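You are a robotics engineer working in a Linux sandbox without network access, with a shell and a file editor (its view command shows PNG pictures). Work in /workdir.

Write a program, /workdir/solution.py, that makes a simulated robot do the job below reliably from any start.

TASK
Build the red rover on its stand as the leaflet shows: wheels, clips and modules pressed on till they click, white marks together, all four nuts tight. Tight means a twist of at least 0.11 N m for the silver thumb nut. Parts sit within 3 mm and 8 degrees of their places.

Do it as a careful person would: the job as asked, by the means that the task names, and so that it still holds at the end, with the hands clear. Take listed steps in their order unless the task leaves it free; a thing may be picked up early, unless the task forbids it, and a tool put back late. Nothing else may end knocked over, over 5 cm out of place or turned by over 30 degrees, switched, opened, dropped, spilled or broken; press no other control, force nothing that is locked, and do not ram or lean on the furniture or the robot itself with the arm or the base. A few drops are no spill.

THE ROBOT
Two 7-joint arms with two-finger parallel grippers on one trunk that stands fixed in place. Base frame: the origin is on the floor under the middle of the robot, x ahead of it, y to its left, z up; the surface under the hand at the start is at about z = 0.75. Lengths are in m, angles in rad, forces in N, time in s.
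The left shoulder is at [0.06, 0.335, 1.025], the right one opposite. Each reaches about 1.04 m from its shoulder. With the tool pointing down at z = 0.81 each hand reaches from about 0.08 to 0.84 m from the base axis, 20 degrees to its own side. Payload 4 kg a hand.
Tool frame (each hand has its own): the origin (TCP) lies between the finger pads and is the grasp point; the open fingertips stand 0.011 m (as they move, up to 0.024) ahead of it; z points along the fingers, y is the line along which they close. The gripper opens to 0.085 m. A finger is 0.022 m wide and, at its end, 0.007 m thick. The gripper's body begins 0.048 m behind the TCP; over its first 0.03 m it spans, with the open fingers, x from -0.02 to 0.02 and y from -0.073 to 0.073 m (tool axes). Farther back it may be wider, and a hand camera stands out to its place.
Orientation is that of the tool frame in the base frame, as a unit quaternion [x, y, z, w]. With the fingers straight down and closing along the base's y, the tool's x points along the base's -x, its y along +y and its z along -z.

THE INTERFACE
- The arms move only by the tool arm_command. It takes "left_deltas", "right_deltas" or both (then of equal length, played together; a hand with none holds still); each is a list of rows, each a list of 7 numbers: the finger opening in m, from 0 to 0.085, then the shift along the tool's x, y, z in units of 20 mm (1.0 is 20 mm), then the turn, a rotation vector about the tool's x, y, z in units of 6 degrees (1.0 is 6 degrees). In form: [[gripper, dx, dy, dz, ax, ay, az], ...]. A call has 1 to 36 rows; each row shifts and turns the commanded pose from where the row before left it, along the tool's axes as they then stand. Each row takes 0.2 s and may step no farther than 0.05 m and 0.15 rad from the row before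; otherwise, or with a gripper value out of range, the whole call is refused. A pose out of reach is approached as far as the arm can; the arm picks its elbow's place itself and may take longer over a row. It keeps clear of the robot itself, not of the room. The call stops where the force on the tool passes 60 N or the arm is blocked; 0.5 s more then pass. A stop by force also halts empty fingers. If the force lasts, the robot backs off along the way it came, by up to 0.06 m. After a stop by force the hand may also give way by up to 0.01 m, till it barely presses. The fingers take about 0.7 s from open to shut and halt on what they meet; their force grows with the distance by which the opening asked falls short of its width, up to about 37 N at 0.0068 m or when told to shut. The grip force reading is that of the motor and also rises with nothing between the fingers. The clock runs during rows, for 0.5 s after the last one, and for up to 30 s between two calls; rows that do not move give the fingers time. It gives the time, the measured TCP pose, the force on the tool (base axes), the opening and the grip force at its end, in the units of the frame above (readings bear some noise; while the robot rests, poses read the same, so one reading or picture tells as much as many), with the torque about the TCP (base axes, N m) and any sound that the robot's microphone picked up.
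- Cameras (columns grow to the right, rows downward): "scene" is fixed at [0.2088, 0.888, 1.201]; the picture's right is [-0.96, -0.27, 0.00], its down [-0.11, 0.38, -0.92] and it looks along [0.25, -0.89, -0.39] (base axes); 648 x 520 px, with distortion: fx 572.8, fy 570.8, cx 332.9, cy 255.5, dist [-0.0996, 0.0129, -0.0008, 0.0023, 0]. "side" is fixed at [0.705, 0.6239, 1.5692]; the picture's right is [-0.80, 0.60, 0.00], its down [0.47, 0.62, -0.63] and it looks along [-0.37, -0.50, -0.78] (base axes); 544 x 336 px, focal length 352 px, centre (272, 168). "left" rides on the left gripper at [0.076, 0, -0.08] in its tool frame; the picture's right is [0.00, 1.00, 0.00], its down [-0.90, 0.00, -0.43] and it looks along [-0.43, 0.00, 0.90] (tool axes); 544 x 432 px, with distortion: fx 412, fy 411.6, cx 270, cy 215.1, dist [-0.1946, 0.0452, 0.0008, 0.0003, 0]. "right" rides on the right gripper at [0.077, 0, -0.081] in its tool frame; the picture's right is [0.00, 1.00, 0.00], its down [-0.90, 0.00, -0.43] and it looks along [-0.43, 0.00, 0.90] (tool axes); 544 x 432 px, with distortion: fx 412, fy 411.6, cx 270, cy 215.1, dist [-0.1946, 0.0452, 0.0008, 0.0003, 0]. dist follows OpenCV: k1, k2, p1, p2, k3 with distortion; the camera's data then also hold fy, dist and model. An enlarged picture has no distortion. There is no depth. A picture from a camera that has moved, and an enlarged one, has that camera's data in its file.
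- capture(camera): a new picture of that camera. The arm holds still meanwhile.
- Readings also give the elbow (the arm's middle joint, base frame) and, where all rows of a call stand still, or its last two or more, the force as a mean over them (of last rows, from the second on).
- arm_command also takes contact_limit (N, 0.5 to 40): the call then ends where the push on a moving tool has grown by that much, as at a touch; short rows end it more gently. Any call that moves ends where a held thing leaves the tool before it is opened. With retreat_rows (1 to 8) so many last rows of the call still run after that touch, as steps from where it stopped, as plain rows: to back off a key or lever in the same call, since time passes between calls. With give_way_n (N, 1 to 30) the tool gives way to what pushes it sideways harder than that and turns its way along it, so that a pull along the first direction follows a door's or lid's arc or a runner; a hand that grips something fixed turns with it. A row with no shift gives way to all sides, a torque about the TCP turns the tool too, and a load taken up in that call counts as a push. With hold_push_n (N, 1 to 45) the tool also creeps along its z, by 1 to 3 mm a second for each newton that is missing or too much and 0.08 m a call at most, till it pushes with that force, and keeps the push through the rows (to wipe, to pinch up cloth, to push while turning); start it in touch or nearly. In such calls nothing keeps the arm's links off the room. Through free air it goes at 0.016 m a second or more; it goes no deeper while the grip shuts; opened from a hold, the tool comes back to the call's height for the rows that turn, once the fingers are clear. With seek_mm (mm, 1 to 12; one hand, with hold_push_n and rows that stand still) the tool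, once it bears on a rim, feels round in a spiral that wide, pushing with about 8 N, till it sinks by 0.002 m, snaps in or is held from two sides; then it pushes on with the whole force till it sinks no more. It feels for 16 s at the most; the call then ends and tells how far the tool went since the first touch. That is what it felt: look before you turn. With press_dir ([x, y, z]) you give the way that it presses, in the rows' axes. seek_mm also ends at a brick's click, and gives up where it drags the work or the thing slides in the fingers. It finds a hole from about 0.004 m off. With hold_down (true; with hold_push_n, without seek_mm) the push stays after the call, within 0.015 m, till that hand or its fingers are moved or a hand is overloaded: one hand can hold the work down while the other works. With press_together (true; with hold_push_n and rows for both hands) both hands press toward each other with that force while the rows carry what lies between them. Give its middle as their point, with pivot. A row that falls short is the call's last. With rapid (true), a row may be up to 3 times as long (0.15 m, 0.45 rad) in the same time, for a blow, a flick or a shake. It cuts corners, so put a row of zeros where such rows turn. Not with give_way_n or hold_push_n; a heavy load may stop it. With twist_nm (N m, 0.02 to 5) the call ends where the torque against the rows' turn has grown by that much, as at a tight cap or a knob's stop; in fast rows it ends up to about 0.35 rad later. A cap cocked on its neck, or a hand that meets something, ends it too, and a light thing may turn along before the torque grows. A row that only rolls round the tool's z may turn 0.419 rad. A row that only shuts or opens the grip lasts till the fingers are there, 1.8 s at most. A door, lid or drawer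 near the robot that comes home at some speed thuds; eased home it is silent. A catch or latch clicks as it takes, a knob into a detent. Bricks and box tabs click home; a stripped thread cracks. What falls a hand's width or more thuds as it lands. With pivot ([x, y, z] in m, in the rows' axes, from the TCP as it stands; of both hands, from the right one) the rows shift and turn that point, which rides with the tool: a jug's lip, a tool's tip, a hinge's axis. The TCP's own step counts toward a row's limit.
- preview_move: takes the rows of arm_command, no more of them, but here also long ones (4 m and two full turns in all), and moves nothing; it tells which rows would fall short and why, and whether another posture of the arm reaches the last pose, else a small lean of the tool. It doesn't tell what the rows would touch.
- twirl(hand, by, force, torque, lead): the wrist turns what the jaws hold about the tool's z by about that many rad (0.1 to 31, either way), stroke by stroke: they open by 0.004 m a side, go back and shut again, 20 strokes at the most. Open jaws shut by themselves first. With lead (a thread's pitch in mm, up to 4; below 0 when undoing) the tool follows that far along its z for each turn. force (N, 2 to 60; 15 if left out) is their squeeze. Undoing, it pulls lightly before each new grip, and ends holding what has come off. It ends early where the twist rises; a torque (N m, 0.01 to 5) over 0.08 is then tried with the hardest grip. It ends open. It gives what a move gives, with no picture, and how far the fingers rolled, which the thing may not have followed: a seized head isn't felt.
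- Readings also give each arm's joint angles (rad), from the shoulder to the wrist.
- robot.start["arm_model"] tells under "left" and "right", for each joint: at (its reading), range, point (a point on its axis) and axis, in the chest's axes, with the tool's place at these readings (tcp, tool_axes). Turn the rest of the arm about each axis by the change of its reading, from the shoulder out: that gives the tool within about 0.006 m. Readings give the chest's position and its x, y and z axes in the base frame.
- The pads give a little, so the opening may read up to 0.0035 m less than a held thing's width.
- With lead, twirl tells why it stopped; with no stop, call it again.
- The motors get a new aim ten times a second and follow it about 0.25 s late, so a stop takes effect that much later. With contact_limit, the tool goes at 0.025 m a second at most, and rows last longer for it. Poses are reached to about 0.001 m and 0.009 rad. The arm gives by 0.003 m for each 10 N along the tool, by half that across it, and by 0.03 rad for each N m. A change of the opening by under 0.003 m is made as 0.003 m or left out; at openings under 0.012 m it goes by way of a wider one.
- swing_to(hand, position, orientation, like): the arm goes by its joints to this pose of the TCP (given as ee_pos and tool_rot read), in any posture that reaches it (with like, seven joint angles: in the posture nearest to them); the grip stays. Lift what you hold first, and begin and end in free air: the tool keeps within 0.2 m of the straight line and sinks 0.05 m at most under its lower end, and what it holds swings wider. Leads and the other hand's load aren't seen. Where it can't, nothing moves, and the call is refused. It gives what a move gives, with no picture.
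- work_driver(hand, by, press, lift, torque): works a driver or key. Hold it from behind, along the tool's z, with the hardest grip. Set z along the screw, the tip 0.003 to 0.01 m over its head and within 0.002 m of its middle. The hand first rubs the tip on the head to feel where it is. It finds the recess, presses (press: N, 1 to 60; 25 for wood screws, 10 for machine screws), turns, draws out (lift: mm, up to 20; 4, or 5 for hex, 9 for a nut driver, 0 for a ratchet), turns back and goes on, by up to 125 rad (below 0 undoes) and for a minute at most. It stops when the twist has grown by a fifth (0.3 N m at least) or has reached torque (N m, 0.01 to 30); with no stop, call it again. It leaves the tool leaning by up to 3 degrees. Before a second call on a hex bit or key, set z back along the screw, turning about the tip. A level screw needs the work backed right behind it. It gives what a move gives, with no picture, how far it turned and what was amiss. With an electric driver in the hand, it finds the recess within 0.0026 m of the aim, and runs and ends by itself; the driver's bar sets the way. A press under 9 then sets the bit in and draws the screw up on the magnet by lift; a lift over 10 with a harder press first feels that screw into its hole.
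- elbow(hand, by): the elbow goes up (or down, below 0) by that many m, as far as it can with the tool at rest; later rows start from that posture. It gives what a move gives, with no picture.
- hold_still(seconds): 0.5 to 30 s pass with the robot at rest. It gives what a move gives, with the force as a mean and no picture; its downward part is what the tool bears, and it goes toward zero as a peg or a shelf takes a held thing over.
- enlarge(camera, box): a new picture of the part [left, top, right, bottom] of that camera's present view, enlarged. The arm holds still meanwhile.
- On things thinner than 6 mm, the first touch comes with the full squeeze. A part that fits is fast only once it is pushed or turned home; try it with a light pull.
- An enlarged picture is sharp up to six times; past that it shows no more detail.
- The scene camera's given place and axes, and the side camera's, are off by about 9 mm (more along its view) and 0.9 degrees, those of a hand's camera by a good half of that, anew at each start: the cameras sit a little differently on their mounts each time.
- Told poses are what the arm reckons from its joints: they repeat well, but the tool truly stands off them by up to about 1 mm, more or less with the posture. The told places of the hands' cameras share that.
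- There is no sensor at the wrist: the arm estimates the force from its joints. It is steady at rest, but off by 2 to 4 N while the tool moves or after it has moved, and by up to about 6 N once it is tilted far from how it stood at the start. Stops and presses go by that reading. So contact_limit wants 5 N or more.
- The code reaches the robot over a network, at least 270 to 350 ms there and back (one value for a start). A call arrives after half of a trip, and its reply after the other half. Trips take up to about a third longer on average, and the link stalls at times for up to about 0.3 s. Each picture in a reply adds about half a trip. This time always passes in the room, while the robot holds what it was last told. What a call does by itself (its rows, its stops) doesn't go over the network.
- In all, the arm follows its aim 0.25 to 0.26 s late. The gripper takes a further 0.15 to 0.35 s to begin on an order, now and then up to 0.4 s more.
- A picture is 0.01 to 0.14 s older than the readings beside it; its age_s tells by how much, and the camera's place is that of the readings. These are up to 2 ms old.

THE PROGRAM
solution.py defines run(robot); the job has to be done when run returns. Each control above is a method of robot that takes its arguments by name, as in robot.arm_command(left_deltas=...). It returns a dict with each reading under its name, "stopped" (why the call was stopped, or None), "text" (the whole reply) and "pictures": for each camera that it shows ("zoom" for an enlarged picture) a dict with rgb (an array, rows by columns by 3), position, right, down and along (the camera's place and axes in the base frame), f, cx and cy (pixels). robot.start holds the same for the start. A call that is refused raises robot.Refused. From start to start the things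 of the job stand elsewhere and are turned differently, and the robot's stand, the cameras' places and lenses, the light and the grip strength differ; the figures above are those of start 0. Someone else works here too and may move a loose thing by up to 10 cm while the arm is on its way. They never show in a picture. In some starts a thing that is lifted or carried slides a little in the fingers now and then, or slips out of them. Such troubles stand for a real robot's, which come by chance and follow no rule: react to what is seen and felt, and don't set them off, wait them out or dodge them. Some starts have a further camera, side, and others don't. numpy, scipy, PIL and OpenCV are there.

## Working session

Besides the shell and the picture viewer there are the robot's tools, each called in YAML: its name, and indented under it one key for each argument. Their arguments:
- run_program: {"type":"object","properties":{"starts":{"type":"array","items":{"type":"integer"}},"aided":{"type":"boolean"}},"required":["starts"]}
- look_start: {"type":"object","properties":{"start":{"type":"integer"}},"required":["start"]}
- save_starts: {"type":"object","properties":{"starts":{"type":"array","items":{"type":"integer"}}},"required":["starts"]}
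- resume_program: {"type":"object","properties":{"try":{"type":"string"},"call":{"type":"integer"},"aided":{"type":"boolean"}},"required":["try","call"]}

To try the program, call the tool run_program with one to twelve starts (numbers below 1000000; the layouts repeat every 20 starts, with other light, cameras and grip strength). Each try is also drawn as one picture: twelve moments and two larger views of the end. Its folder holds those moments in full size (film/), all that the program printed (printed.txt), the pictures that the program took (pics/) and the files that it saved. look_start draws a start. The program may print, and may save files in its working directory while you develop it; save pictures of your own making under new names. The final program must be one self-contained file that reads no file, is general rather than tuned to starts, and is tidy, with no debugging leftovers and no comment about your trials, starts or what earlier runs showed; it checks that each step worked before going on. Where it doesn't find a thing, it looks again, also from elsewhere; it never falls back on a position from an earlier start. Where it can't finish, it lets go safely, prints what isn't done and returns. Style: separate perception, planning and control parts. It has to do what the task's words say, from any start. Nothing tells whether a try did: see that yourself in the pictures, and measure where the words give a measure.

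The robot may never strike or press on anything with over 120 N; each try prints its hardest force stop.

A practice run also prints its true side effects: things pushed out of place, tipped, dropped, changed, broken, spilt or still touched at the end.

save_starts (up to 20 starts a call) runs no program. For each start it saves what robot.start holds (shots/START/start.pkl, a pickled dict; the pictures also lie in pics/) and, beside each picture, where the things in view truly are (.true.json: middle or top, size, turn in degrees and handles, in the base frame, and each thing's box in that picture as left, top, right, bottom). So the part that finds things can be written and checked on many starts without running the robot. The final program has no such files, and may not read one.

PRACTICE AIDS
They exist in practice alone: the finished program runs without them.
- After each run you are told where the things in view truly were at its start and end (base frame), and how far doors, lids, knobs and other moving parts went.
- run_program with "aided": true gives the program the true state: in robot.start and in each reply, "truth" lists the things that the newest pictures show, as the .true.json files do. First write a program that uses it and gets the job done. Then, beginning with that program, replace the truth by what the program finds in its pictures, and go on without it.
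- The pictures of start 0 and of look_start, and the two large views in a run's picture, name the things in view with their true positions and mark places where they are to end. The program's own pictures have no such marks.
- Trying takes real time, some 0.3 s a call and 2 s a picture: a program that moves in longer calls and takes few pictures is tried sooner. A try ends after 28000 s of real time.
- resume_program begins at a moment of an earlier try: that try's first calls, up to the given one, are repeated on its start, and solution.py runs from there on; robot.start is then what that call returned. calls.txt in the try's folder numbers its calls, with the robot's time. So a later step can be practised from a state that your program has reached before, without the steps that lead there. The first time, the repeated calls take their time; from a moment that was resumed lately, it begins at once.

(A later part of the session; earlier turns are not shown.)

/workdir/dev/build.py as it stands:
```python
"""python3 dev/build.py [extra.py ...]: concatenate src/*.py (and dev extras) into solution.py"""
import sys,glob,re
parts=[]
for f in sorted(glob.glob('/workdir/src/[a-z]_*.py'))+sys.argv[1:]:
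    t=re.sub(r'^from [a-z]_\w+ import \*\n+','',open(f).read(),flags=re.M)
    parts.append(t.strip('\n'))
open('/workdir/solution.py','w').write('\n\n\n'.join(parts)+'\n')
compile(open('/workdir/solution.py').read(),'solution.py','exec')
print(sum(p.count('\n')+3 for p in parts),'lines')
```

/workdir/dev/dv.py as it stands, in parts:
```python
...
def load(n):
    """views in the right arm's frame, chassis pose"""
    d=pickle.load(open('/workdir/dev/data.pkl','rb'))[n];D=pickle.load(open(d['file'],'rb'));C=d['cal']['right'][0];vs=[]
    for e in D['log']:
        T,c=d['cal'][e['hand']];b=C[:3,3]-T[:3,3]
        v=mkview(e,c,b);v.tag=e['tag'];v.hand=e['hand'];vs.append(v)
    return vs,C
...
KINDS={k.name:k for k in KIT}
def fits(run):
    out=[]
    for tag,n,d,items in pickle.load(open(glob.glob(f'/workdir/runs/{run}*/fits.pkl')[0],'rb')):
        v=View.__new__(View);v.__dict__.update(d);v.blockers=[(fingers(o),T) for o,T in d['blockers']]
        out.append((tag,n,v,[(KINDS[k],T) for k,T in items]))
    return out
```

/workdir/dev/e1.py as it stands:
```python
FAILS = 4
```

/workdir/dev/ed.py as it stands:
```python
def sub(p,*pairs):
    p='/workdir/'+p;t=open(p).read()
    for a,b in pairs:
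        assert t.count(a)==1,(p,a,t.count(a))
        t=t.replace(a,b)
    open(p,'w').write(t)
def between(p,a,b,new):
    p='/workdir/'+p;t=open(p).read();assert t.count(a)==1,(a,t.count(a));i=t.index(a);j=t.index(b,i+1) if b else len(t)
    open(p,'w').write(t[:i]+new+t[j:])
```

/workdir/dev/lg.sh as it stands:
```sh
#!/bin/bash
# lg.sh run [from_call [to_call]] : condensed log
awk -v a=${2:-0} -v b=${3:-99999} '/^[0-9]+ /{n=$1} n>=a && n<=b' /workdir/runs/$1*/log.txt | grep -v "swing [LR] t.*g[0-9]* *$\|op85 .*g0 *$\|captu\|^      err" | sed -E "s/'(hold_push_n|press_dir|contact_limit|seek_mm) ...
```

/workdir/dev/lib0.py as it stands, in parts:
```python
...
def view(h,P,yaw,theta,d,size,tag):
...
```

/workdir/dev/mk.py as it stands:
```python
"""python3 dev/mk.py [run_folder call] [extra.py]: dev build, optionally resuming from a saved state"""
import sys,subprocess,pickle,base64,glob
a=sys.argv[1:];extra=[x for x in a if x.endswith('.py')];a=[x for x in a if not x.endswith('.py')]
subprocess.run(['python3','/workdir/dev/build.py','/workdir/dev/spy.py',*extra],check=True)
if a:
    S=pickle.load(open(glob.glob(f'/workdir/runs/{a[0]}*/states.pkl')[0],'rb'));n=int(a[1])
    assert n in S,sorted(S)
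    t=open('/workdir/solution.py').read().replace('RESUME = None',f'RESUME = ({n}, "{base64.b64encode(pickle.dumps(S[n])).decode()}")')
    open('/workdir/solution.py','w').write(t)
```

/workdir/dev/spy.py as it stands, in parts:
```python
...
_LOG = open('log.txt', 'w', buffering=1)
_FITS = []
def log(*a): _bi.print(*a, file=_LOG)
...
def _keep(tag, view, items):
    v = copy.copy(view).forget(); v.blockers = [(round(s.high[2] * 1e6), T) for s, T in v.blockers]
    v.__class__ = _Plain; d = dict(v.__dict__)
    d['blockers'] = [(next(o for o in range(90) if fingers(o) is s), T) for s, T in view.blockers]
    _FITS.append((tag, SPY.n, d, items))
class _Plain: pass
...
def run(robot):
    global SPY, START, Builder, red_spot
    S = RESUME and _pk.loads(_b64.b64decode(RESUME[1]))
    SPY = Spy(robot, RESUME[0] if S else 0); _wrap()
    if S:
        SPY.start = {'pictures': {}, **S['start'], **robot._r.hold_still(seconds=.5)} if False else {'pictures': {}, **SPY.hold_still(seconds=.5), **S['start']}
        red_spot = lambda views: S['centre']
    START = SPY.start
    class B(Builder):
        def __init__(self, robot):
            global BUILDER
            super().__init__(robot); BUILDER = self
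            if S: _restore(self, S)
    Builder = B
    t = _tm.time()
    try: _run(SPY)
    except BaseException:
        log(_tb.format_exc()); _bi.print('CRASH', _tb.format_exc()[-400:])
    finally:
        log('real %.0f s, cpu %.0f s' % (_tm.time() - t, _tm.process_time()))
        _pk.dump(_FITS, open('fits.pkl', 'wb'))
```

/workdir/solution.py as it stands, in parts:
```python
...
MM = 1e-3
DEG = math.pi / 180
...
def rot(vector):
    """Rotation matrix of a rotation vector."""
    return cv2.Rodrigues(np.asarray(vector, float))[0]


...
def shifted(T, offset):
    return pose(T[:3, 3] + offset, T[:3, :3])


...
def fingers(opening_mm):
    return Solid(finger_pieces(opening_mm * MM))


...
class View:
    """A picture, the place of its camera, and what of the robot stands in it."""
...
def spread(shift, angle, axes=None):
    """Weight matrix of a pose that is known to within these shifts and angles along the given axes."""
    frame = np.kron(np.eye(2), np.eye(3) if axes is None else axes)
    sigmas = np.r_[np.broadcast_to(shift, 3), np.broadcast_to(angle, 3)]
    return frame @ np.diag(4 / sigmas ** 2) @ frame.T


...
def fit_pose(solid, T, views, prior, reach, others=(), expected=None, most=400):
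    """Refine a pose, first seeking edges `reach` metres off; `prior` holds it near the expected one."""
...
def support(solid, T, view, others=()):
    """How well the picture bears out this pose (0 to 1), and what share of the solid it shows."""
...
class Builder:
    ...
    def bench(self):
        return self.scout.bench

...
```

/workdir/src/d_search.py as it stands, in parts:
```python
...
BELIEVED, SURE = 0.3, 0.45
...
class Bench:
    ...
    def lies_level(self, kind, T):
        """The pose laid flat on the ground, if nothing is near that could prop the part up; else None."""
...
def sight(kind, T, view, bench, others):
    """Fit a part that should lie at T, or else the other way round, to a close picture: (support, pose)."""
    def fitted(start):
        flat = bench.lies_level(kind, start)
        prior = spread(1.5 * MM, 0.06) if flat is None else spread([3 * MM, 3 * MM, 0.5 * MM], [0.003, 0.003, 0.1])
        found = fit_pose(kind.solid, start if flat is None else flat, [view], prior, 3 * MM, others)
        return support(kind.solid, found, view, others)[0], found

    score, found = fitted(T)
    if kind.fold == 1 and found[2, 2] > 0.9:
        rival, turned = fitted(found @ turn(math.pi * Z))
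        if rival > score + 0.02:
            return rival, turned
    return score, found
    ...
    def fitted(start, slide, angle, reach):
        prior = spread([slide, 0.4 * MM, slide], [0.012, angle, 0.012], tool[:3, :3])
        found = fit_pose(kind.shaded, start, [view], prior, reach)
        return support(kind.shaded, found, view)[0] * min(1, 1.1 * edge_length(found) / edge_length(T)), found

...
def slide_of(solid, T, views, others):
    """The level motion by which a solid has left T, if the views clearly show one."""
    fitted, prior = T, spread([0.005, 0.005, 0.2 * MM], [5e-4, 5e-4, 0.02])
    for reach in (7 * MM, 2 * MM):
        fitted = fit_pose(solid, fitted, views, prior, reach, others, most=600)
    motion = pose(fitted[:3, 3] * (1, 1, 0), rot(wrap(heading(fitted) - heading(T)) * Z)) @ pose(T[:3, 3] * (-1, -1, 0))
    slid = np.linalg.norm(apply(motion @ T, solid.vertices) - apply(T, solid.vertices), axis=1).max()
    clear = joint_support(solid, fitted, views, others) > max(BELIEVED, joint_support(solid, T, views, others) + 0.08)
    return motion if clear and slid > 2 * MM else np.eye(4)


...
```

View /workdir/view/a.png

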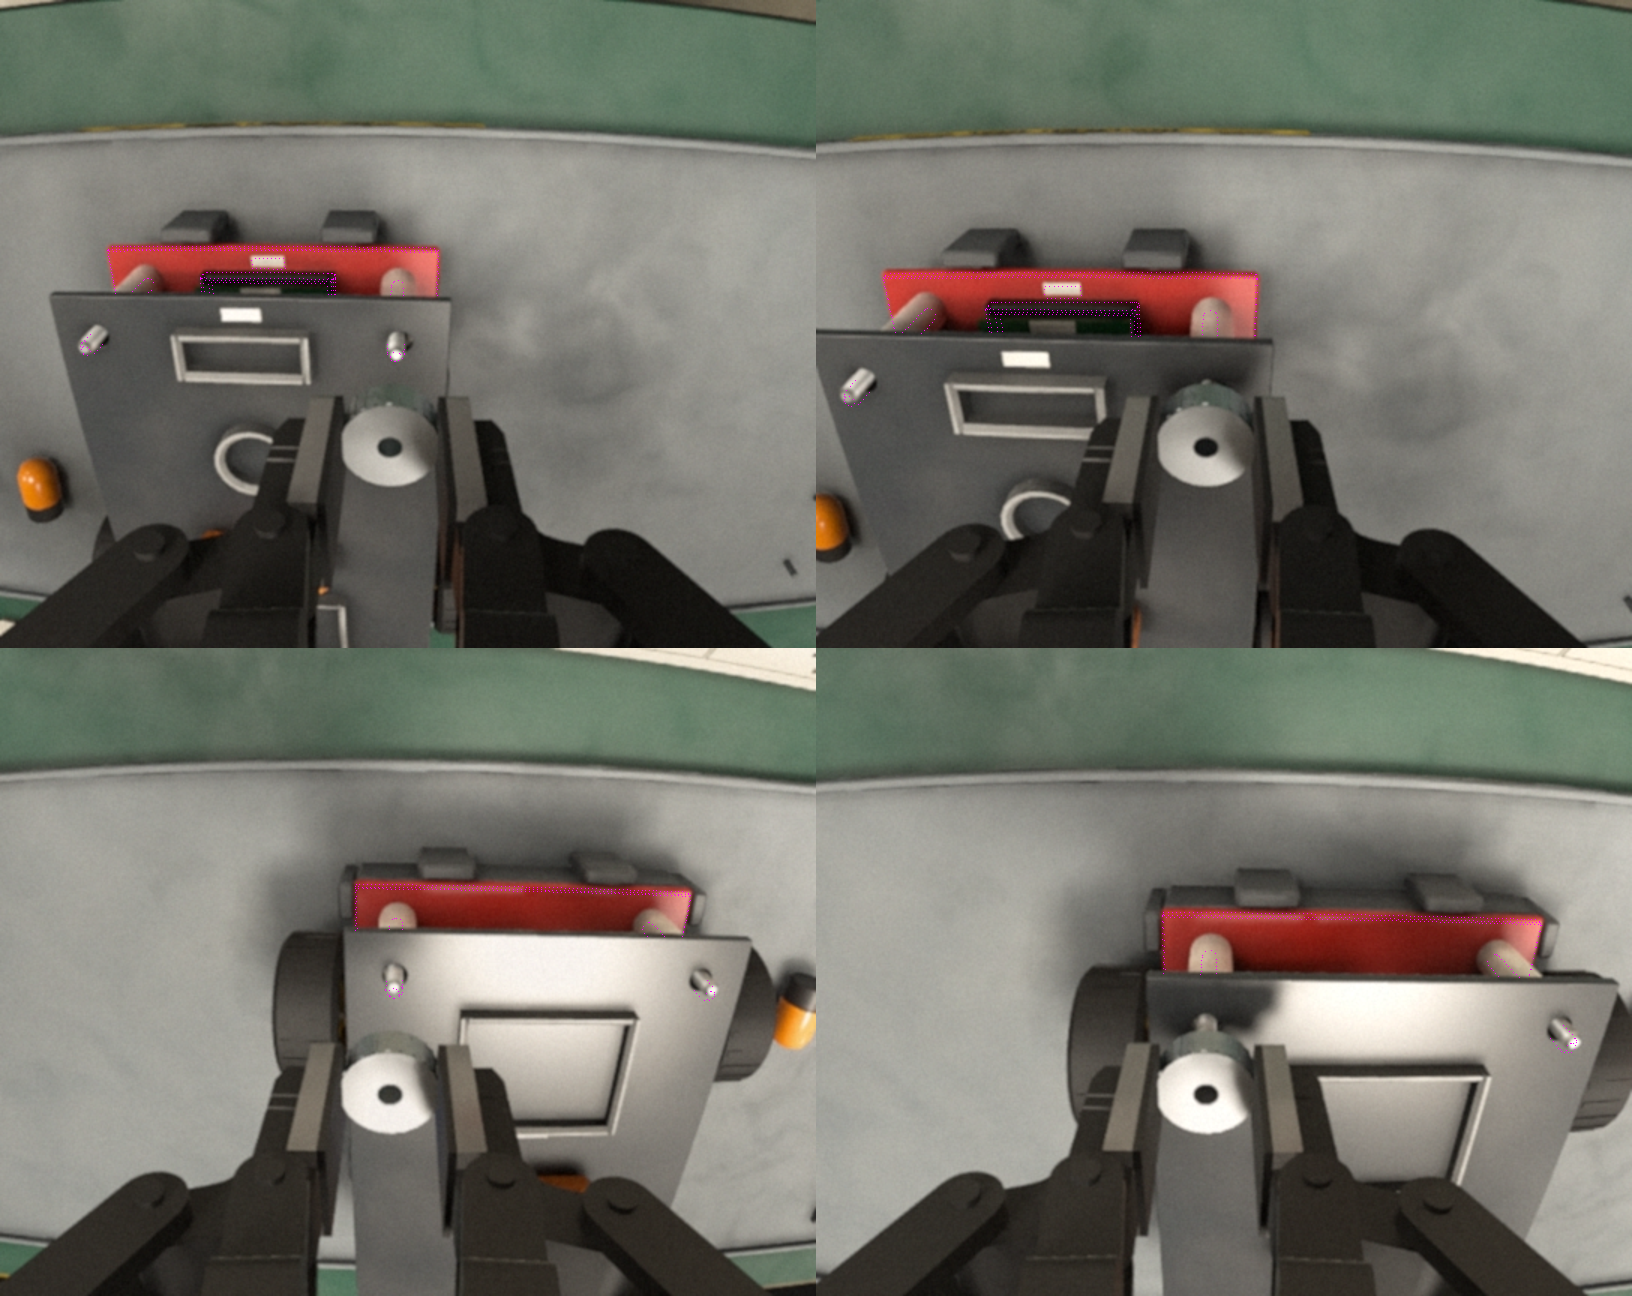

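```bash
cd /workdir; echo "FAILS = 3" > dev/e1.py; python3 dev/mk.py 018 513 dev/e1.py
```

```text
2453 lines
```

resume_program:
  try: "018_start0"
  call: 513

```text
start 0: the program ran to its end; ended at 2346 s after 185 calls; force stops 0; side effects: none; picture: runs/020_start0/film.png
truly, at the start (base frame, m): gear motor middle [0.303, 0.011, 0.77], turned 82.0 degrees; gear motor middle [0.539, 0.11, 0.775], turned -70.0 degrees; rover battery middle [0.465, 0.185, 0.766], turned 180.0 degrees; deck spacer middle [0.505, 0.408, 0.771], turned -57.0 degrees; deck spacer middle [0.396, 0.436, 0.771], turned -84.0 degrees; deck spacer middle [0.469, 0.256, 0.776], turned 40.0 degrees; deck spacer middle [0.478, 0.294, 0.776], turned 83.0 degrees; rover deck middle [0.557, -0.402, 0.777], turned 80.0 degrees; drive wheel middle [0.384, -0.17, 0.766], turned -70.0 degrees; drive wheel middle [0.441, 0.11, 0.766], turned 32.0 degrees; motor clip middle [0.317, -0.204, 0.766], turned -105.0 degrees; motor clip middle [0.316, -0.07, 0.766], turned -104.0 degrees; silver thumb nut middle [0.635, 0.33, 0.757], turned -138.0 degrees; silver thumb nut middle [0.496, 0.359, 0.762], turned -88.0 degrees; silver thumb nut middle [0.661, 0.243, 0.757], turned 122.0 degrees; silver thumb nut middle [0.359, 0.296, 0.762], turned -14.0 degrees
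truly, at the end (base frame, m): gear motor middle [0.497, 0.026, 0.792], turned 180.0 degrees; rover battery middle [0.441, -0.031, 0.792], turned 0.0 degrees; deck spacer middle [0.549, 0.017, 0.802], turned -11.0 degrees; deck spacer middle [0.378, 0.018, 0.802], turned 54.0 degrees; deck spacer middle [0.377, -0.078, 0.802], turned 38.0 degrees; rover deck middle [0.463, -0.03, 0.835], turned 180.0 degrees; drive wheel middle [0.518, -0.108, 0.792], turned -9.0 degrees; drive wheel middle [0.518, 0.046, 0.791], turned 170.0 degrees; motor clip middle [0.499, 0.015, 0.795], turned 0.0 degrees; silver thumb nut middle [0.549, -0.079, 0.834], turned 6.0 degrees; silver thumb nut middle [0.377, 0.017, 0.834], turned -14.0 degrees; silver thumb nut middle [0.549, 0.017, 0.834], turned 51.0 degrees; silver thumb nut middle [0.377, -0.079, 0.834], turned 49.0 degrees; line sensor middle [0.381, -0.031, 0.79], turned -180.0 degrees; rover control module middle [0.515, -0.03, 0.836], turned 180.0 degrees; range sensor middle [0.377, -0.03, 0.841], turned -180.0 degrees
Trying again: the nut is not where it was.
The rover is built.
```

```bash
cd /workdir; W=250 dev/lg.sh 020 513 | grep "===\|sight\|held\|seat\|FIT\|twirl\|inspect\|##\|heard\|find\|TRAY\|seek\|real" | cut -c1-250
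```

```text
 sight nut 0.48 [ 1.4 -0.4 0. -0. 0. -1.3]
 held nut 0.50 tool axes [ 0. 0. 0. 0.4 -6.1 -0. ]
 seat [ 3.2 0.8 -0.1 -0. -0.3 -2.2]
 held nut 0.53 tool axes [ 0.1 0. -0. 0.5 -3.2 -0. ]
 seat [ 0.3 -0. -0.1 -0.1 -0.1 5.4]
 FIT nut True missing 5.7 off [-0.7 -0.1 5.7]
541 twirl L t1712 p[375.4 18.8 856.8] F[ 0.7 -3.3 -1.3] w32.8 g0 {'by': 31.0, 'force': 15.0, 'torque': 0.2, 'lead': 0.8} fingers rolled: 13.963 / strokes: 5
543 twirl L t1784 p[375.6 18.8 857.2] F[-0.6 -3.6 -1.7] w32.8 g0 {'by': 31.0, 'force': 15.0, 'torque': 0.2, 'lead': 0.8} fingers rolled: 15.708 / strokes: 6
545 twirl L t1837 p[374.9 18.6 857.3] F[ 1.6 -3.3 -1.7] w33.5 g0 {'by': 31.0, 'force': 15.0, 'torque': 0.2, 'lead': 0.8} the twist at the wrist rose to the torque asked for fingers rolled: 8.308 / strokes: 5 / stopped: the twist at the wrist rose to 
 TRAY [ 2. 0.5 0. -0. 0. -7.5]
 inspect nut 0.46 [-0.3 -0.5 -0.1 3.5 -2.1 0. ]
=== nut seat [86. 48. 46.] L cost 1.8 w22 open[34. 31.] 0>0 from [365.3 295.9 754.8] to [375.8 -77.7 826.2] (0s)
 sight nut 0.28 [-1.8 0.4 -0. 0. -0. 2.3]
## Trying again: the nut is not where it was.
 inspect nut 0.00 [0. 0. 0. 0. 0. 0.]
 find nut near | 0.42 [361.2 294.8 761.8] up[ 0. -0. 1.] 1s
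=== nut seat [86. 48. 46.] L cost 1.9 w22 open[34. 31.] 0>0 from [361.2 294.8 754.8] to [375.8 -77.7 826.2] (0s)
 sight nut 0.52 [ 0.2 0.4 0. -0. -0. 0.2]
 held nut 0.50 tool axes [-0.2 0. -0.2 0.5 0.5 0. ]
 seat [ 0.1 0.1 0.2 -0.2 0.2 0.5]
 held nut 0.56 tool axes [ 0. -0. -0.1 0.1 -4. 0. ]
 seat [ 0.3 -0.1 0.3 -0.2 0.3 0.6]
 FIT nut True missing 4.9 off [0.7 0. 4.9]
588 twirl L t1993 p[375.3 -77. 857.2] F[ 0.7 -4.5 -2.6] w32.8 g0 {'by': 31.0, 'force': 15.0, 'torque': 0.2, 'lead': 0.8} fingers rolled: 13.788 / strokes: 5
590 twirl L t2066 p[375.3 -77.4 857.1] F[ 0.9 -3.8 -1.7] w32.8 g0 {'by': 31.0, 'force': 15.0, 'torque': 0.2, 'lead': 0.8} fingers rolled: 15.708 / strokes: 6
592 twirl L t2119 p[374.8 -77. 858. ] F[ 1.4 -3.5 -3.6] w33.5 g0 {'by': 31.0, 'force': 15.0, 'torque': 0.2, 'lead': 0.8} the twist at the wrist rose to the torque asked for fingers rolled: 8.308 / strokes: 5 / stopped: the twist at the wrist rose to 
 inspect nut 0.43 [-0. -0. 0.1 1.7 -2.2 0. ]
=== beacon seat [42. 0. 46.] L cost 3.7 w20 open[32. 28.] 45^>45v from [ 514.9 -170.5 764.7] to [420.2 -30.1 826.2] (0s)
 sight beacon 0.77 [2.1 0.1 0. 0. 0.2 2.3]
 held beacon 0.68 tool axes [-0.2 -0.3 -0.1 -1.1 0.9 1.4]
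 seat [-0.2 -0.2 0.4 -0.2 -1.4 -0.5]
 held beacon 0.62 tool axes [-0.1 -0. 0.1 0.2 -1.6 -0. ]
 seat [-0.3 -0. 0.3 1.4 -0.2 -0.4]
616 L x6 op0 d[0. 0. 0.] t2169 p[423.1 -13.9 860.8] F[-2.5 4.6 33.7] w19.6 g37 {hold_push_n: 34.0, } heard: snap
 FIT beacon True missing -0.3 off [-0. -0.2 -0.3]
 inspect beacon 0.77 [-0.4 -0.3 0.4 1.6 -4.1 -0. ]
=== sonar STAGE R cost 7.8 w45 open[57. 53.] 30v>60^ from [ 389.2 -268.5 759.7] to [ 686.5 -349. 749.8] (4s)
 sight sonar 0.65 [ 2. -0.8 0. 0.2 -0.3 8.6]
 held sonar 0.48 tool axes [-0.3 -0. -0.2 -1.1 -1. 0.5]
=== sonar seat [83. 0. 46.] R cost 0.5 w45 open[57. 50.] 0>0 from [ 686.7 -349.5 749.7] to [379.2 -29.8 826.2] (0s)
 sight sonar 0.53 [ 0.2 -0.4 0. 1.7 -0.8 -0.8]
 held sonar 0.61 tool axes [-0. -0.1 -0. 1. 0.1 0.9]
 seat [ 0.6 0. 0.7 0.7 0.8 -1.5]
 held sonar 0.61 tool axes [ 0.1 -0. -0. 0.3 2.7 1.5]
 seat [ 0.1 -0.2 -0. 0.4 -0.9 0.3]
664 R x3 op0 d[0. 0. 0.] t2289 p[382.3 -30.5 862.1] F[ 0.5 -1.8 -0.7] w44.8 g37 {hold_push_n: 12.0, , seek_mm: 3.0} stopped in row 3: SANK the right went: [0.0014, -0.0012, -0.0043] / heard: snap
 FIT sonar True missing 0.0 off [ 1.6 -0.6 0. ]
 inspect sonar 0.60 [ 1.4 -0.6 0.5 0.4 4.7 11.7]
=== controller seat [-52. 0. 46.] R cost 2.4 w44 open[56. 52.] 0>0 from [ 489.2 -243.7 754.6] to [514.2 -30.8 826.1] (1s)
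 sight controller 0.70 [ 2. -0.3 0.2 0.3 0. 8.3]
 held controller 0.52 tool axes [-0.3 -0.1 -0.3 0.1 -3.6 0.7]
 seat [ 0.6 -0.6 0.2 0.3 -0.4 1.2]
 held controller 0.43 tool axes [-0.1 -0. -0.1 2.3 14.3 1.6]
 seat [-0. 0.1 0.1 -0.1 0.5 1.9]
691 R x6 op0 d[0. 0. 0.] t2334 p[515. -30.8 857.1] F[-5.5 -8.2 22.1] w44.0 g37 {hold_push_n: 22.0, } heard: snap
 FIT controller True missing 0.5 off [ 0.2 -0.1 0.5]
 inspect controller 0.62 [ 0.7 -0.5 0.4 2.7 5.4 3.7]
## The rover is built.
real 1640 s, cpu 14 s
```

View /workdir/runs/020_start0/film.png

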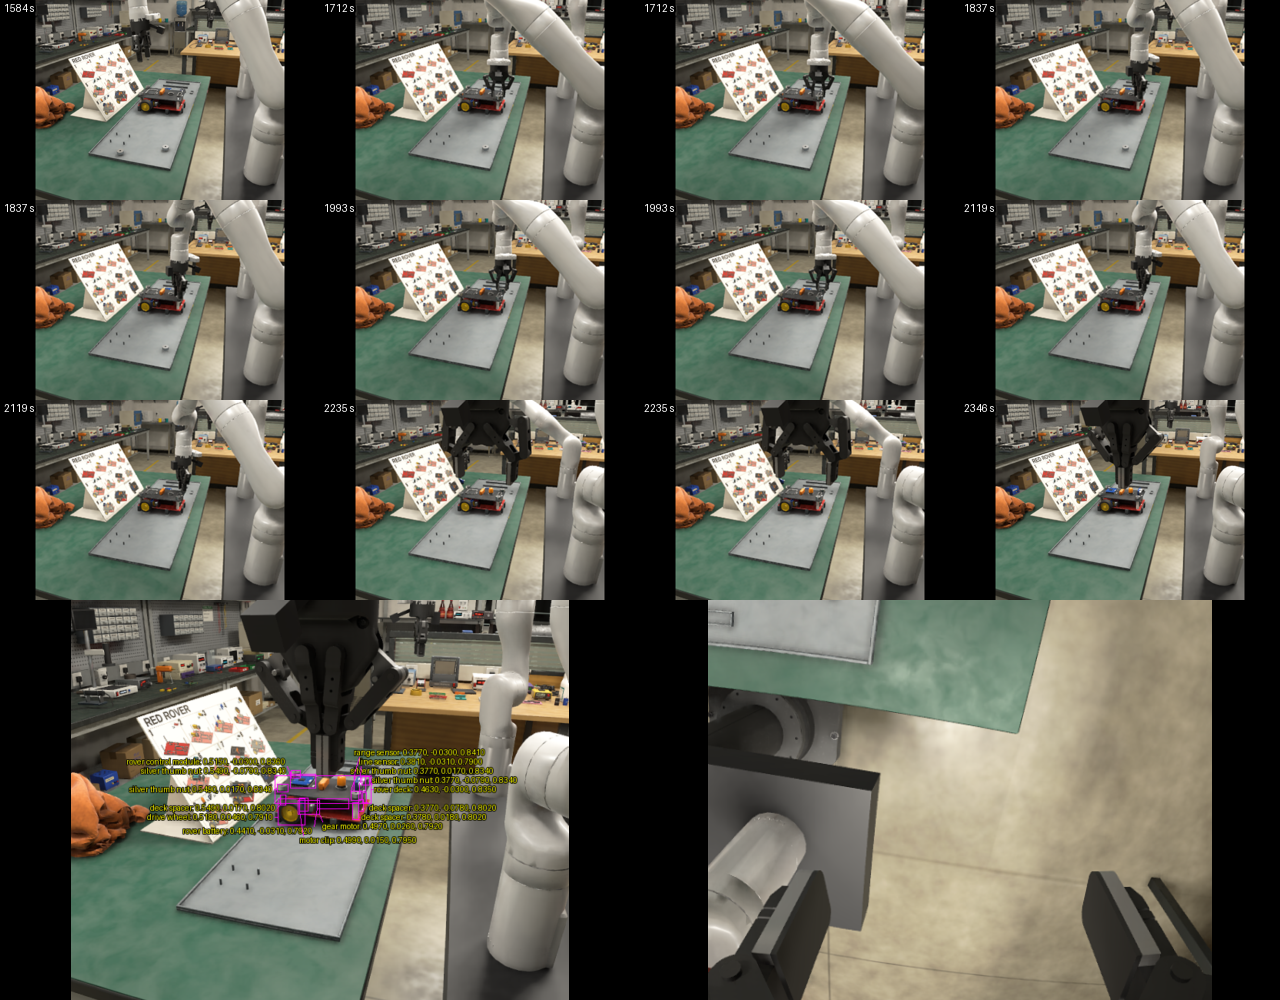

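```bash
cd /workdir; df -h . | tail -1; du -sh runs; ls runs/020_start0/pics | head -5; ls runs/020_start0/pics | wc -l; ls runs/012_start0/pics | head -12; grep -c captu runs/020_start0/log.txt runs/012_start0/log.txt; grep captu runs/020_start0/log.txt | head -3; ls -la runs/020_start0/fits.pkl
```

```text
/dev/vda        252G  2.5G   79G   3% /
950M	runs
575_left.json
575_left.png
579_left.json
579_left.png
592_left.json
54
094_left.json
094_left.png
100_right.json
100_right.png
113_right.json
113_right.png
116_right.json
116_right.png
127_right.json
127_right.png
138_right.json
138_right.png
runs/020_start0/log.txt:26
runs/012_start0/log.txt:162
517 captu L pic1   
530 captu L pic2   
533 captu L pic3   
-rw-r--r-- 1 agent agent 18359825 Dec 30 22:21 runs/020_start0/fits.pkl
```

```bash
cd /workdir/dev; export OMP_NUM_THREADS=1; python3 - <<'E'
from ed import *
sub('dev/spy.py',
("    _FITS.append((tag, SPY.n, d, items))","""    if tag == 'pic': view.no = SPY.n; d['rgb'] = cv2.imencode('.png', d['rgb'])[1]
    else: d['rgb'] = None
    _pk.dump((tag, view.no, d, items), _FITS); _FITS.flush()"""),
("_FITS = []","_FITS = open('fits.pkl', 'wb')"),
("        _pk.dump(_FITS, open('fits.pkl', 'wb'))\n",""))
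between('dev/dv.py','def fits(run):',None,'''def fits(run,lo=0,hi=1e9):
    out=[];rgb={};f=open(glob.glob(f'/workdir/runs/{run}*/fits.pkl')[0],'rb');raw=[]
    try:
        while 1:
            e=pickle.load(f);raw+=e if isinstance(e,list) else [e]
    except EOFError: pass
    for tag,n,d,items in raw:
        if not lo<=n<=hi: continue
        if d['rgb'] is None: d['rgb']=rgb[n]
        elif d['rgb'].ndim<3: d['rgb']=rgb[n]=cv2.imdecode(d['rgb'],1)
        v=View.__new__(View);v.__dict__.update(d);v.blockers=[(fingers(o),T) for o,T in d['blockers']]
        out.append((tag,n,v,[(KINDS[k],T) for k,T in items]))
    return out
''')
sub('src/d_search.py',
('''    def fitted(start):
        flat = bench.lies_level(kind, start)
        prior = spread(1.5 * MM, 0.06) if flat is None else spread([3 * MM, 3 * MM, 0.5 * MM], [0.003, 0.003, 0.1])
        found = fit_pose(kind.solid, start if flat is None else flat, [view], prior, 3 * MM, others)
        return support(kind.solid, found, view, others)[0], found

    score, found = fitted(T)
''','''    def fitted(start):
        flat = bench.lies_level(kind, start)
        prior = spread(1.5 * MM, 0.06) if flat is None else spread([3 * MM, 3 * MM, 0.5 * MM], [0.003, 0.003, 0.1])
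        found = fit_pose(kind.solid, start if flat is None else flat, [view], prior, 3 * MM, others)
        return support(kind.solid, found, view, others)[0], found

    score, found = fitted(T)
    if score < SURE:
        beside = [fitted(shifted(T, rot(angle * DEG * Z) @ X * 4 * MM)) for angle in range(0, 360, 60)]
        score, found = max([(score, found), fitted(found), *beside], key=lambda pair: pair[0])
'''),
("[5e-4, 5e-4, 0.02])","[5e-4, 5e-4, 0.006])"))
E
cd ..; echo "FAILS = 7" > dev/e1.py; python3 dev/mk.py dev/e1.py; grep -n "RESUME = " solution.py
```

```text
2457 lines
2431:RESUME = None
```

run_program:
  starts: [11,12,13,14,15,16,17,18,19,21,22,23]

```text
start 11: the simulator could not run this start; take another

start 12: the simulator could not run this start; take another

start 13: the simulator could not run this start; take another

start 14: the simulator could not run this start; take another

start 15: the simulator could not run this start; take another

start 16: the simulator could not run this start; take another

start 17: the simulator could not run this start; take another

start 18: the program ran to its end; ended at 2604 s after 760 calls; force stops 0; side effects: none; picture: runs/021_start18/film.png
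truly, at the start (base frame, m): gear motor middle [0.545, -0.292, 0.775], turned -90.0 degrees; gear motor middle [0.613, 0.112, 0.77], turned -91.0 degrees; rover battery middle [0.465, 0.085, 0.766], turned 180.0 degrees; deck spacer middle [0.539, 0.136, 0.776], turned -67.0 degrees; deck spacer middle [0.475, 0.309, 0.771], turned -116.0 degrees; deck spacer middle [0.528, 0.258, 0.776], turned 62.0 degrees; deck spacer middle [0.432, 0.264, 0.776], turned -76.0 degrees; rover deck middle [0.476, -0.503, 0.779], turned -97.0 degrees; drive wheel middle [0.39, -0.28, 0.766], turned -90.0 degrees; drive wheel middle [0.395, -0.011, 0.766], turned -150.0 degrees; motor clip middle [0.604, -0.053, 0.766], turned 91.0 degrees; motor clip middle [0.358, 0.066, 0.761], turned 82.0 degrees; silver thumb nut middle [0.49, 0.197, 0.762], turned 86.0 degrees; silver thumb nut middle [0.577, 0.235, 0.762], turned 162.0 degrees; silver thumb nut middle [0.667, 0.2, 0.757], turned 19.0 degrees; silver thumb nut middle [0.359, 0.25, 0.762], turned 116.0 degrees
truly, at the end (base frame, m): gear motor middle [0.498, -0.076, 0.792], turned 180.0 degrees; gear motor middle [0.497, -0.191, 0.791], turned 179.0 degrees; rover battery middle [0.441, -0.132, 0.793], turned 0.0 degrees; deck spacer middle [0.377, -0.084, 0.802], turned -113.0 degrees; deck spacer middle [0.55, -0.085, 0.802], turned -127.0 degrees; deck spacer middle [0.55, -0.18, 0.802], turned 47.0 degrees; deck spacer middle [0.378, -0.18, 0.802], turned 69.0 degrees; rover deck middle [0.465, -0.133, 0.835], turned 180.0 degrees; drive wheel middle [0.518, -0.211, 0.784], turned -8.0 degrees; drive wheel middle [0.519, -0.055, 0.792], turned -7.0 degrees; motor clip middle [0.5, -0.086, 0.795], turned -1.0 degrees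; motor clip middle [0.494, -0.183, 0.8], turned 173.0 degrees; silver thumb nut middle [0.55, -0.084, 0.834], turned -123.0 degrees; silver thumb nut middle [0.377, -0.18, 0.834], turned -32.0 degrees; silver thumb nut middle [0.549, -0.18, 0.834], turned -151.0 degrees; silver thumb nut middle [0.378, -0.084, 0.834], turned 176.0 degrees
Trying again: the clip would not go in.
The wheel is fast, but the pictures do not show it well.
Trying again: no way was found to fit the sonar.
Trying again: no way was found to fit the sonar.
Trying again: no way was found to fit the sonar.
Trying again: no way was found to fit the sonar.
Trying again: no way was found to fit the sonar.
Trying again: no way was found to fit the sonar.
CRASH ast):
  File "solution.py", line 2448, in run
    try: _run(SPY)
         ~~~~^^^^^
  File "solution.py", line 2323, in run
    builder.build()
    ~~~~~~~~~~~~~^^
  File "solution.py", line 2190, in build
    self.report(setback)
    ~~~~~~~~~~~^^^^^^^^^
  File "solution.py", line 2413, in report
    if self.fails >= FAILS: raise SystemExit
                            ^^^^^^^^^^^^^^^^
SystemExit

start 19: the simulator could not run this start; take another

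start 21: the simulator could not run this start; take another

start 22: the simulator could not run this start; take another

start 23: the simulator could not run this start; take another
```

```bash
cd /workdir; ls -la runs | tail -15; ls -la runs/021*; free -m; ps aux --sort=-rss | head -5 | cut -c1-150; tail -1 runs/021_start18/log.txt; dmesg 2>/dev/null | tail -5; ls -la /tmp | head -20
```

```text
drwxr-xr-x  4 agent agent 4096 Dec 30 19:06 018_start0
drwxr-xr-x  4 agent agent 4096 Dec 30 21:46 019_start0
drwxr-xr-x  4 agent agent 4096 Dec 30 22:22 020_start0
drwxr-xr-x  4 agent agent 4096 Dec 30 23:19 021_start11
drwxr-xr-x  4 agent agent 4096 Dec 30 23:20 021_start12
drwxr-xr-x  4 agent agent 4096 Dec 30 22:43 021_start13
drwxr-xr-x  4 agent agent 4096 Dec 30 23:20 021_start14
drwxr-xr-x  4 agent agent 4096 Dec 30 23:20 021_start15
drwxr-xr-x  4 agent agent 4096 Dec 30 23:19 021_start16
drwxr-xr-x  4 agent agent 4096 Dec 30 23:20 021_start17
drwxr-xr-x  4 agent agent 4096 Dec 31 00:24 021_start18
drwxr-xr-x  4 agent agent 4096 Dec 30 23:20 021_start19
drwxr-xr-x  4 agent agent 4096 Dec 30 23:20 021_start21
drwxr-xr-x  4 agent agent 4096 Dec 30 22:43 021_start22
drwxr-xr-x  4 agent agent 4096 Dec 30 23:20 021_start23
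runs/021_start11:
total 6988
drwxr-xr-x  4 agent agent    4096 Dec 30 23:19 .
drwxr-xr-x 45 agent agent    4096 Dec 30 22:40 ..
drwxr-xr-x  2 agent agent    4096 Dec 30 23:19 .link
-rw-r--r--  1 agent agent 7001752 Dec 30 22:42 fits.pkl
-rw-r--r--  1 agent agent    3285 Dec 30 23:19 log.txt
drwxr-xr-x  2 agent agent    4096 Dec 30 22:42 pics
-rw-r--r--  1 agent agent       0 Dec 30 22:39 printed.txt
-rw-r--r--  1 agent agent  121306 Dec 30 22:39 solution.py
-rw-r--r--  1 agent agent    6753 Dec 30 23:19 states.pkl

runs/021_start12:
total 7224
drwxr-xr-x  4 agent agent    4096 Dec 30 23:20 .
drwxr-xr-x 45 agent agent    4096 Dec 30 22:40 ..
drwxr-xr-x  2 agent agent    4096 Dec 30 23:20 .link
-rw-r--r--  1 agent agent 7243393 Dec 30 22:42 fits.pkl
-rw-r--r--  1 agent agent    3280 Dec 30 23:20 log.txt
drwxr-xr-x  2 agent agent    4096 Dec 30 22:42 pics
-rw-r--r--  1 agent agent       0 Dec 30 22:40 printed.txt
-rw-r--r--  1 agent agent  121306 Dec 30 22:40 solution.py
-rw-r--r--  1 agent agent    6753 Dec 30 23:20 states.pkl

runs/021_start13:
total 7616
drwxr-xr-x  4 agent agent    4096 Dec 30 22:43 .
drwxr-xr-x 45 agent agent    4096 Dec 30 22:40 ..
drwxr-xr-x  2 agent agent    4096 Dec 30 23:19 .link
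-rw-r--r--  1 agent agent 7643518 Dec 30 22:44 fits.pkl
-rw-r--r--  1 agent agent    3933 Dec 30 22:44 log.txt
drwxr-xr-x  2 agent agent    4096 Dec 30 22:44 pics
-rw-r--r--  1 agent agent       0 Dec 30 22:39 printed.txt
-rw-r--r--  1 agent agent  121306 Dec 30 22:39 solution.py
-rw-r--r--  1 agent agent    6753 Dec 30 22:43 states.pkl

runs/021_start14:
total 6268
drwxr-xr-x  4 agent agent    4096 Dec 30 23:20 .
drwxr-xr-x 45 agent agent    4096 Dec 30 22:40 ..
drwxr-xr-x  2 agent agent    4096 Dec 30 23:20 .link
-rw-r--r--  1 agent agent 6264355 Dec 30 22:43 fits.pkl
-rw-r--r--  1 agent agent    3293 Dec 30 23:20 log.txt
drwxr-xr-x  2 agent agent    4096 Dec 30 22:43 pics
-rw-r--r--  1 agent agent       0 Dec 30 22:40 printed.txt
-rw-r--r--  1 agent agent  121306 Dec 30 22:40 solution.py
-rw-r--r--  1 agent agent    6753 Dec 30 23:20 states.pkl

runs/021_start15:
total 7688
drwxr-xr-x  4 agent agent    4096 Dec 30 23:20 .
drwxr-xr-x 45 agent agent    4096 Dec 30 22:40 ..
drwxr-xr-x  2 agent agent    4096 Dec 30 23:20 .link
-rw-r--r--  1 agent agent 7719486 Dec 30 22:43 fits.pkl
-rw-r--r--  1 agent agent    3199 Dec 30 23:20 log.txt
drwxr-xr-x  2 agent agent    4096 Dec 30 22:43 pics
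-rw-r--r--  1 agent agent       0 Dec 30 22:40 printed.txt
-rw-r--r--  1 agent agent  121306 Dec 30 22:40 solution.py
-rw-r--r--  1 agent agent    6753 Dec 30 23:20 states.pkl

runs/021_start16:
total 6712
drwxr-xr-x  4 agent agent    4096 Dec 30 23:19 .
drwxr-xr-x 45 agent agent    4096 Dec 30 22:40 ..
drwxr-xr-x  2 agent agent    4096 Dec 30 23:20 .link
-rw-r--r--  1 agent agent 6717685 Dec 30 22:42 fits.pkl
-rw-r--r--  1 agent agent    3323 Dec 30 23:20 log.txt
drwxr-xr-x  2 agent agent    4096 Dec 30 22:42 pics
-rw-r--r--  1 agent agent       0 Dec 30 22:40 printed.txt
-rw-r--r--  1 agent agent  121306 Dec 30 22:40 solution.py
-rw-r--r--  1 agent agent    6753 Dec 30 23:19 states.pkl

runs/021_start17:
total 7724
drwxr-xr-x  4 agent agent    4096 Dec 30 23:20 .
drwxr-xr-x 45 agent agent    4096 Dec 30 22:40 ..
drwxr-xr-x  2 agent agent    4096 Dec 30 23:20 .link
-rw-r--r--  1 agent agent 7755487 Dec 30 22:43 fits.pkl
-rw-r--r--  1 agent agent    3220 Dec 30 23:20 log.txt
drwxr-xr-x  2 agent agent    4096 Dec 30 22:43 pics
-rw-r--r--  1 agent agent       0 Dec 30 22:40 printed.txt
-rw-r--r--  1 agent agent  121306 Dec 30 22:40 solution.py
-rw-r--r--  1 agent agent    6753 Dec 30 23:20 states.pkl

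runs/021_start18:
total 43224
drwxr-xr-x  4 agent agent     4096 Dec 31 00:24 .
drwxr-xr-x 45 agent agent     4096 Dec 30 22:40 ..
-rw-r--r--  1 agent agent    17282 Jan  1  1970 calls.txt
drwxr-xr-x  2 agent agent     4096 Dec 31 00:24 film
-rw-r--r--  1 agent agent  1392670 Jan  1  1970 film.png
-rw-r--r--  1 agent agent 42526420 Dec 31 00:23 fits.pkl
-rw-r--r--  1 agent agent    68964 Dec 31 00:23 log.txt
drwxr-xr-x  2 agent agent    12288 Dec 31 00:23 pics
-rw-r--r--  1 agent agent      798 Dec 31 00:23 printed.txt
-rw-r--r--  1 agent agent   121306 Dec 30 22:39 solution.py
-rw-r--r--  1 agent agent    83139 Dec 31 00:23 states.pkl

runs/021_start19:
total 7580
drwxr-xr-x  4 agent agent    4096 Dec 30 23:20 .
drwxr-xr-x 45 agent agent    4096 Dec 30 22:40 ..
drwxr-xr-x  2 agent agent    4096 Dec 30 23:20 .link
-rw-r--r--  1 agent agent 7607578 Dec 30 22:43 fits.pkl
-rw-r--r--  1 agent agent    3286 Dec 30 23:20 log.txt
drwxr-xr-x  2 agent agent    4096 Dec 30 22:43 pics
-rw-r--r--  1 agent agent       0 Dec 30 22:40 printed.txt
-rw-r--r--  1 agent agent  121306 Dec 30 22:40 solution.py
-rw-r--r--  1 agent agent    6753 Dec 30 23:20 states.pkl

runs/021_start21:
total 7048
drwxr-xr-x  4 agent agent    4096 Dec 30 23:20 .
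drwxr-xr-x 45 agent agent    4096 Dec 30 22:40 ..
drwxr-xr-x  2 agent agent    4096 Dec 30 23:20 .link
-rw-r--r--  1 agent agent 7061559 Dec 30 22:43 fits.pkl
-rw-r--r--  1 agent agent    3286 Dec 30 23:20 log.txt
drwxr-xr-x  2 agent agent    4096 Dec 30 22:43 pics
-rw-r--r--  1 agent agent       0 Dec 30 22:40 printed.txt
-rw-r--r--  1 agent agent  121306 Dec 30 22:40 solution.py
-rw-r--r--  1 agent agent    6753 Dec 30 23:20 states.pkl

runs/021_start22:
total 7180
drwxr-xr-x  4 agent agent    4096 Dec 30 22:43 .
drwxr-xr-x 45 agent agent    4096 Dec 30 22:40 ..
drwxr-xr-x  2 agent agent    4096 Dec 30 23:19 .link
-rw-r--r--  1 agent agent 7199772 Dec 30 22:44 fits.pkl
-rw-r--r--  1 agent agent    3852 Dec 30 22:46 log.txt
drwxr-xr-x  2 agent agent    4096 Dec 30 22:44 pics
-rw-r--r--  1 agent agent       0 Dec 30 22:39 printed.txt
-rw-r--r--  1 agent agent  121306 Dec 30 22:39 solution.py
-rw-r--r--  1 agent agent    6753 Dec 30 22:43 states.pkl

runs/021_start23:
total 7284
drwxr-xr-x  4 agent agent    4096 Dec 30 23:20 .
drwxr-xr-x 45 agent agent    4096 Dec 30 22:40 ..
drwxr-xr-x  2 agent agent    4096 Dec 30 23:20 .link
-rw-r--r--  1 agent agent 7305050 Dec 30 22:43 fits.pkl
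-rw-r--r--  1 agent agent    3352 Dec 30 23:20 log.txt
drwxr-xr-x  2 agent agent    4096 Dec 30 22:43 pics
-rw-r--r--  1 agent agent       0 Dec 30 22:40 printed.txt
-rw-r--r--  1 agent agent  121306 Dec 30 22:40 solution.py
-rw-r--r--  1 agent agent    6753 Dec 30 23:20 states.pkl
               total        used        free      shared  buff/cache   available
Mem:            3984         272        3799          13          73        3712
Swap:              0           0           0
USER       PID %CPU %MEM    VSZ   RSS TTY      STAT START   TIME COMMAND
root         1  0.2  0.3  66152 13604 ?        S<Ll Dec30   1:56 /process_api --firecracker-init --addr 0.0.0.0:2024 --max-ws-buffer-size 32768 --bloc
agent     6321  0.0  0.1   7112  4236 ?        R    00:38   0:00 ps aux --sort=-rss
agent     6323  0.0  0.0   7696  3396 ?        S    00:38   0:00 cut -c1-150
real 6220 s, cpu 364 s
total 268
drwxrwxrwt  5 root  root    4096 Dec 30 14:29 .
drwxr-xr-x 22 root  root    4096 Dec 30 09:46 ..
-rw-r--r--  1 agent agent 210630 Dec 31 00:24 .kept.list
drwx------  3 agent agent   4096 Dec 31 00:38 bash_jobs.1000
drwxrwx--x  2   643   643   4096 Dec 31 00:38 bash_tool_7fc3aa6c-02da-4f36-b5a8-888b6bb3e332
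-rw-r--r--  1 agent agent   7215 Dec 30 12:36 d1.txt
-rw-r--r--  1 agent agent   8515 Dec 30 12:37 d2.txt
drwxr-xr-x  3   643   643   4096 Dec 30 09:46 line_io_timeout_responses
-rw-r--r--  1 agent agent      0 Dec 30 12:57 log.txt
-rw-r--r--  1 agent agent  19349 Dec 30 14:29 s12.pkl
```

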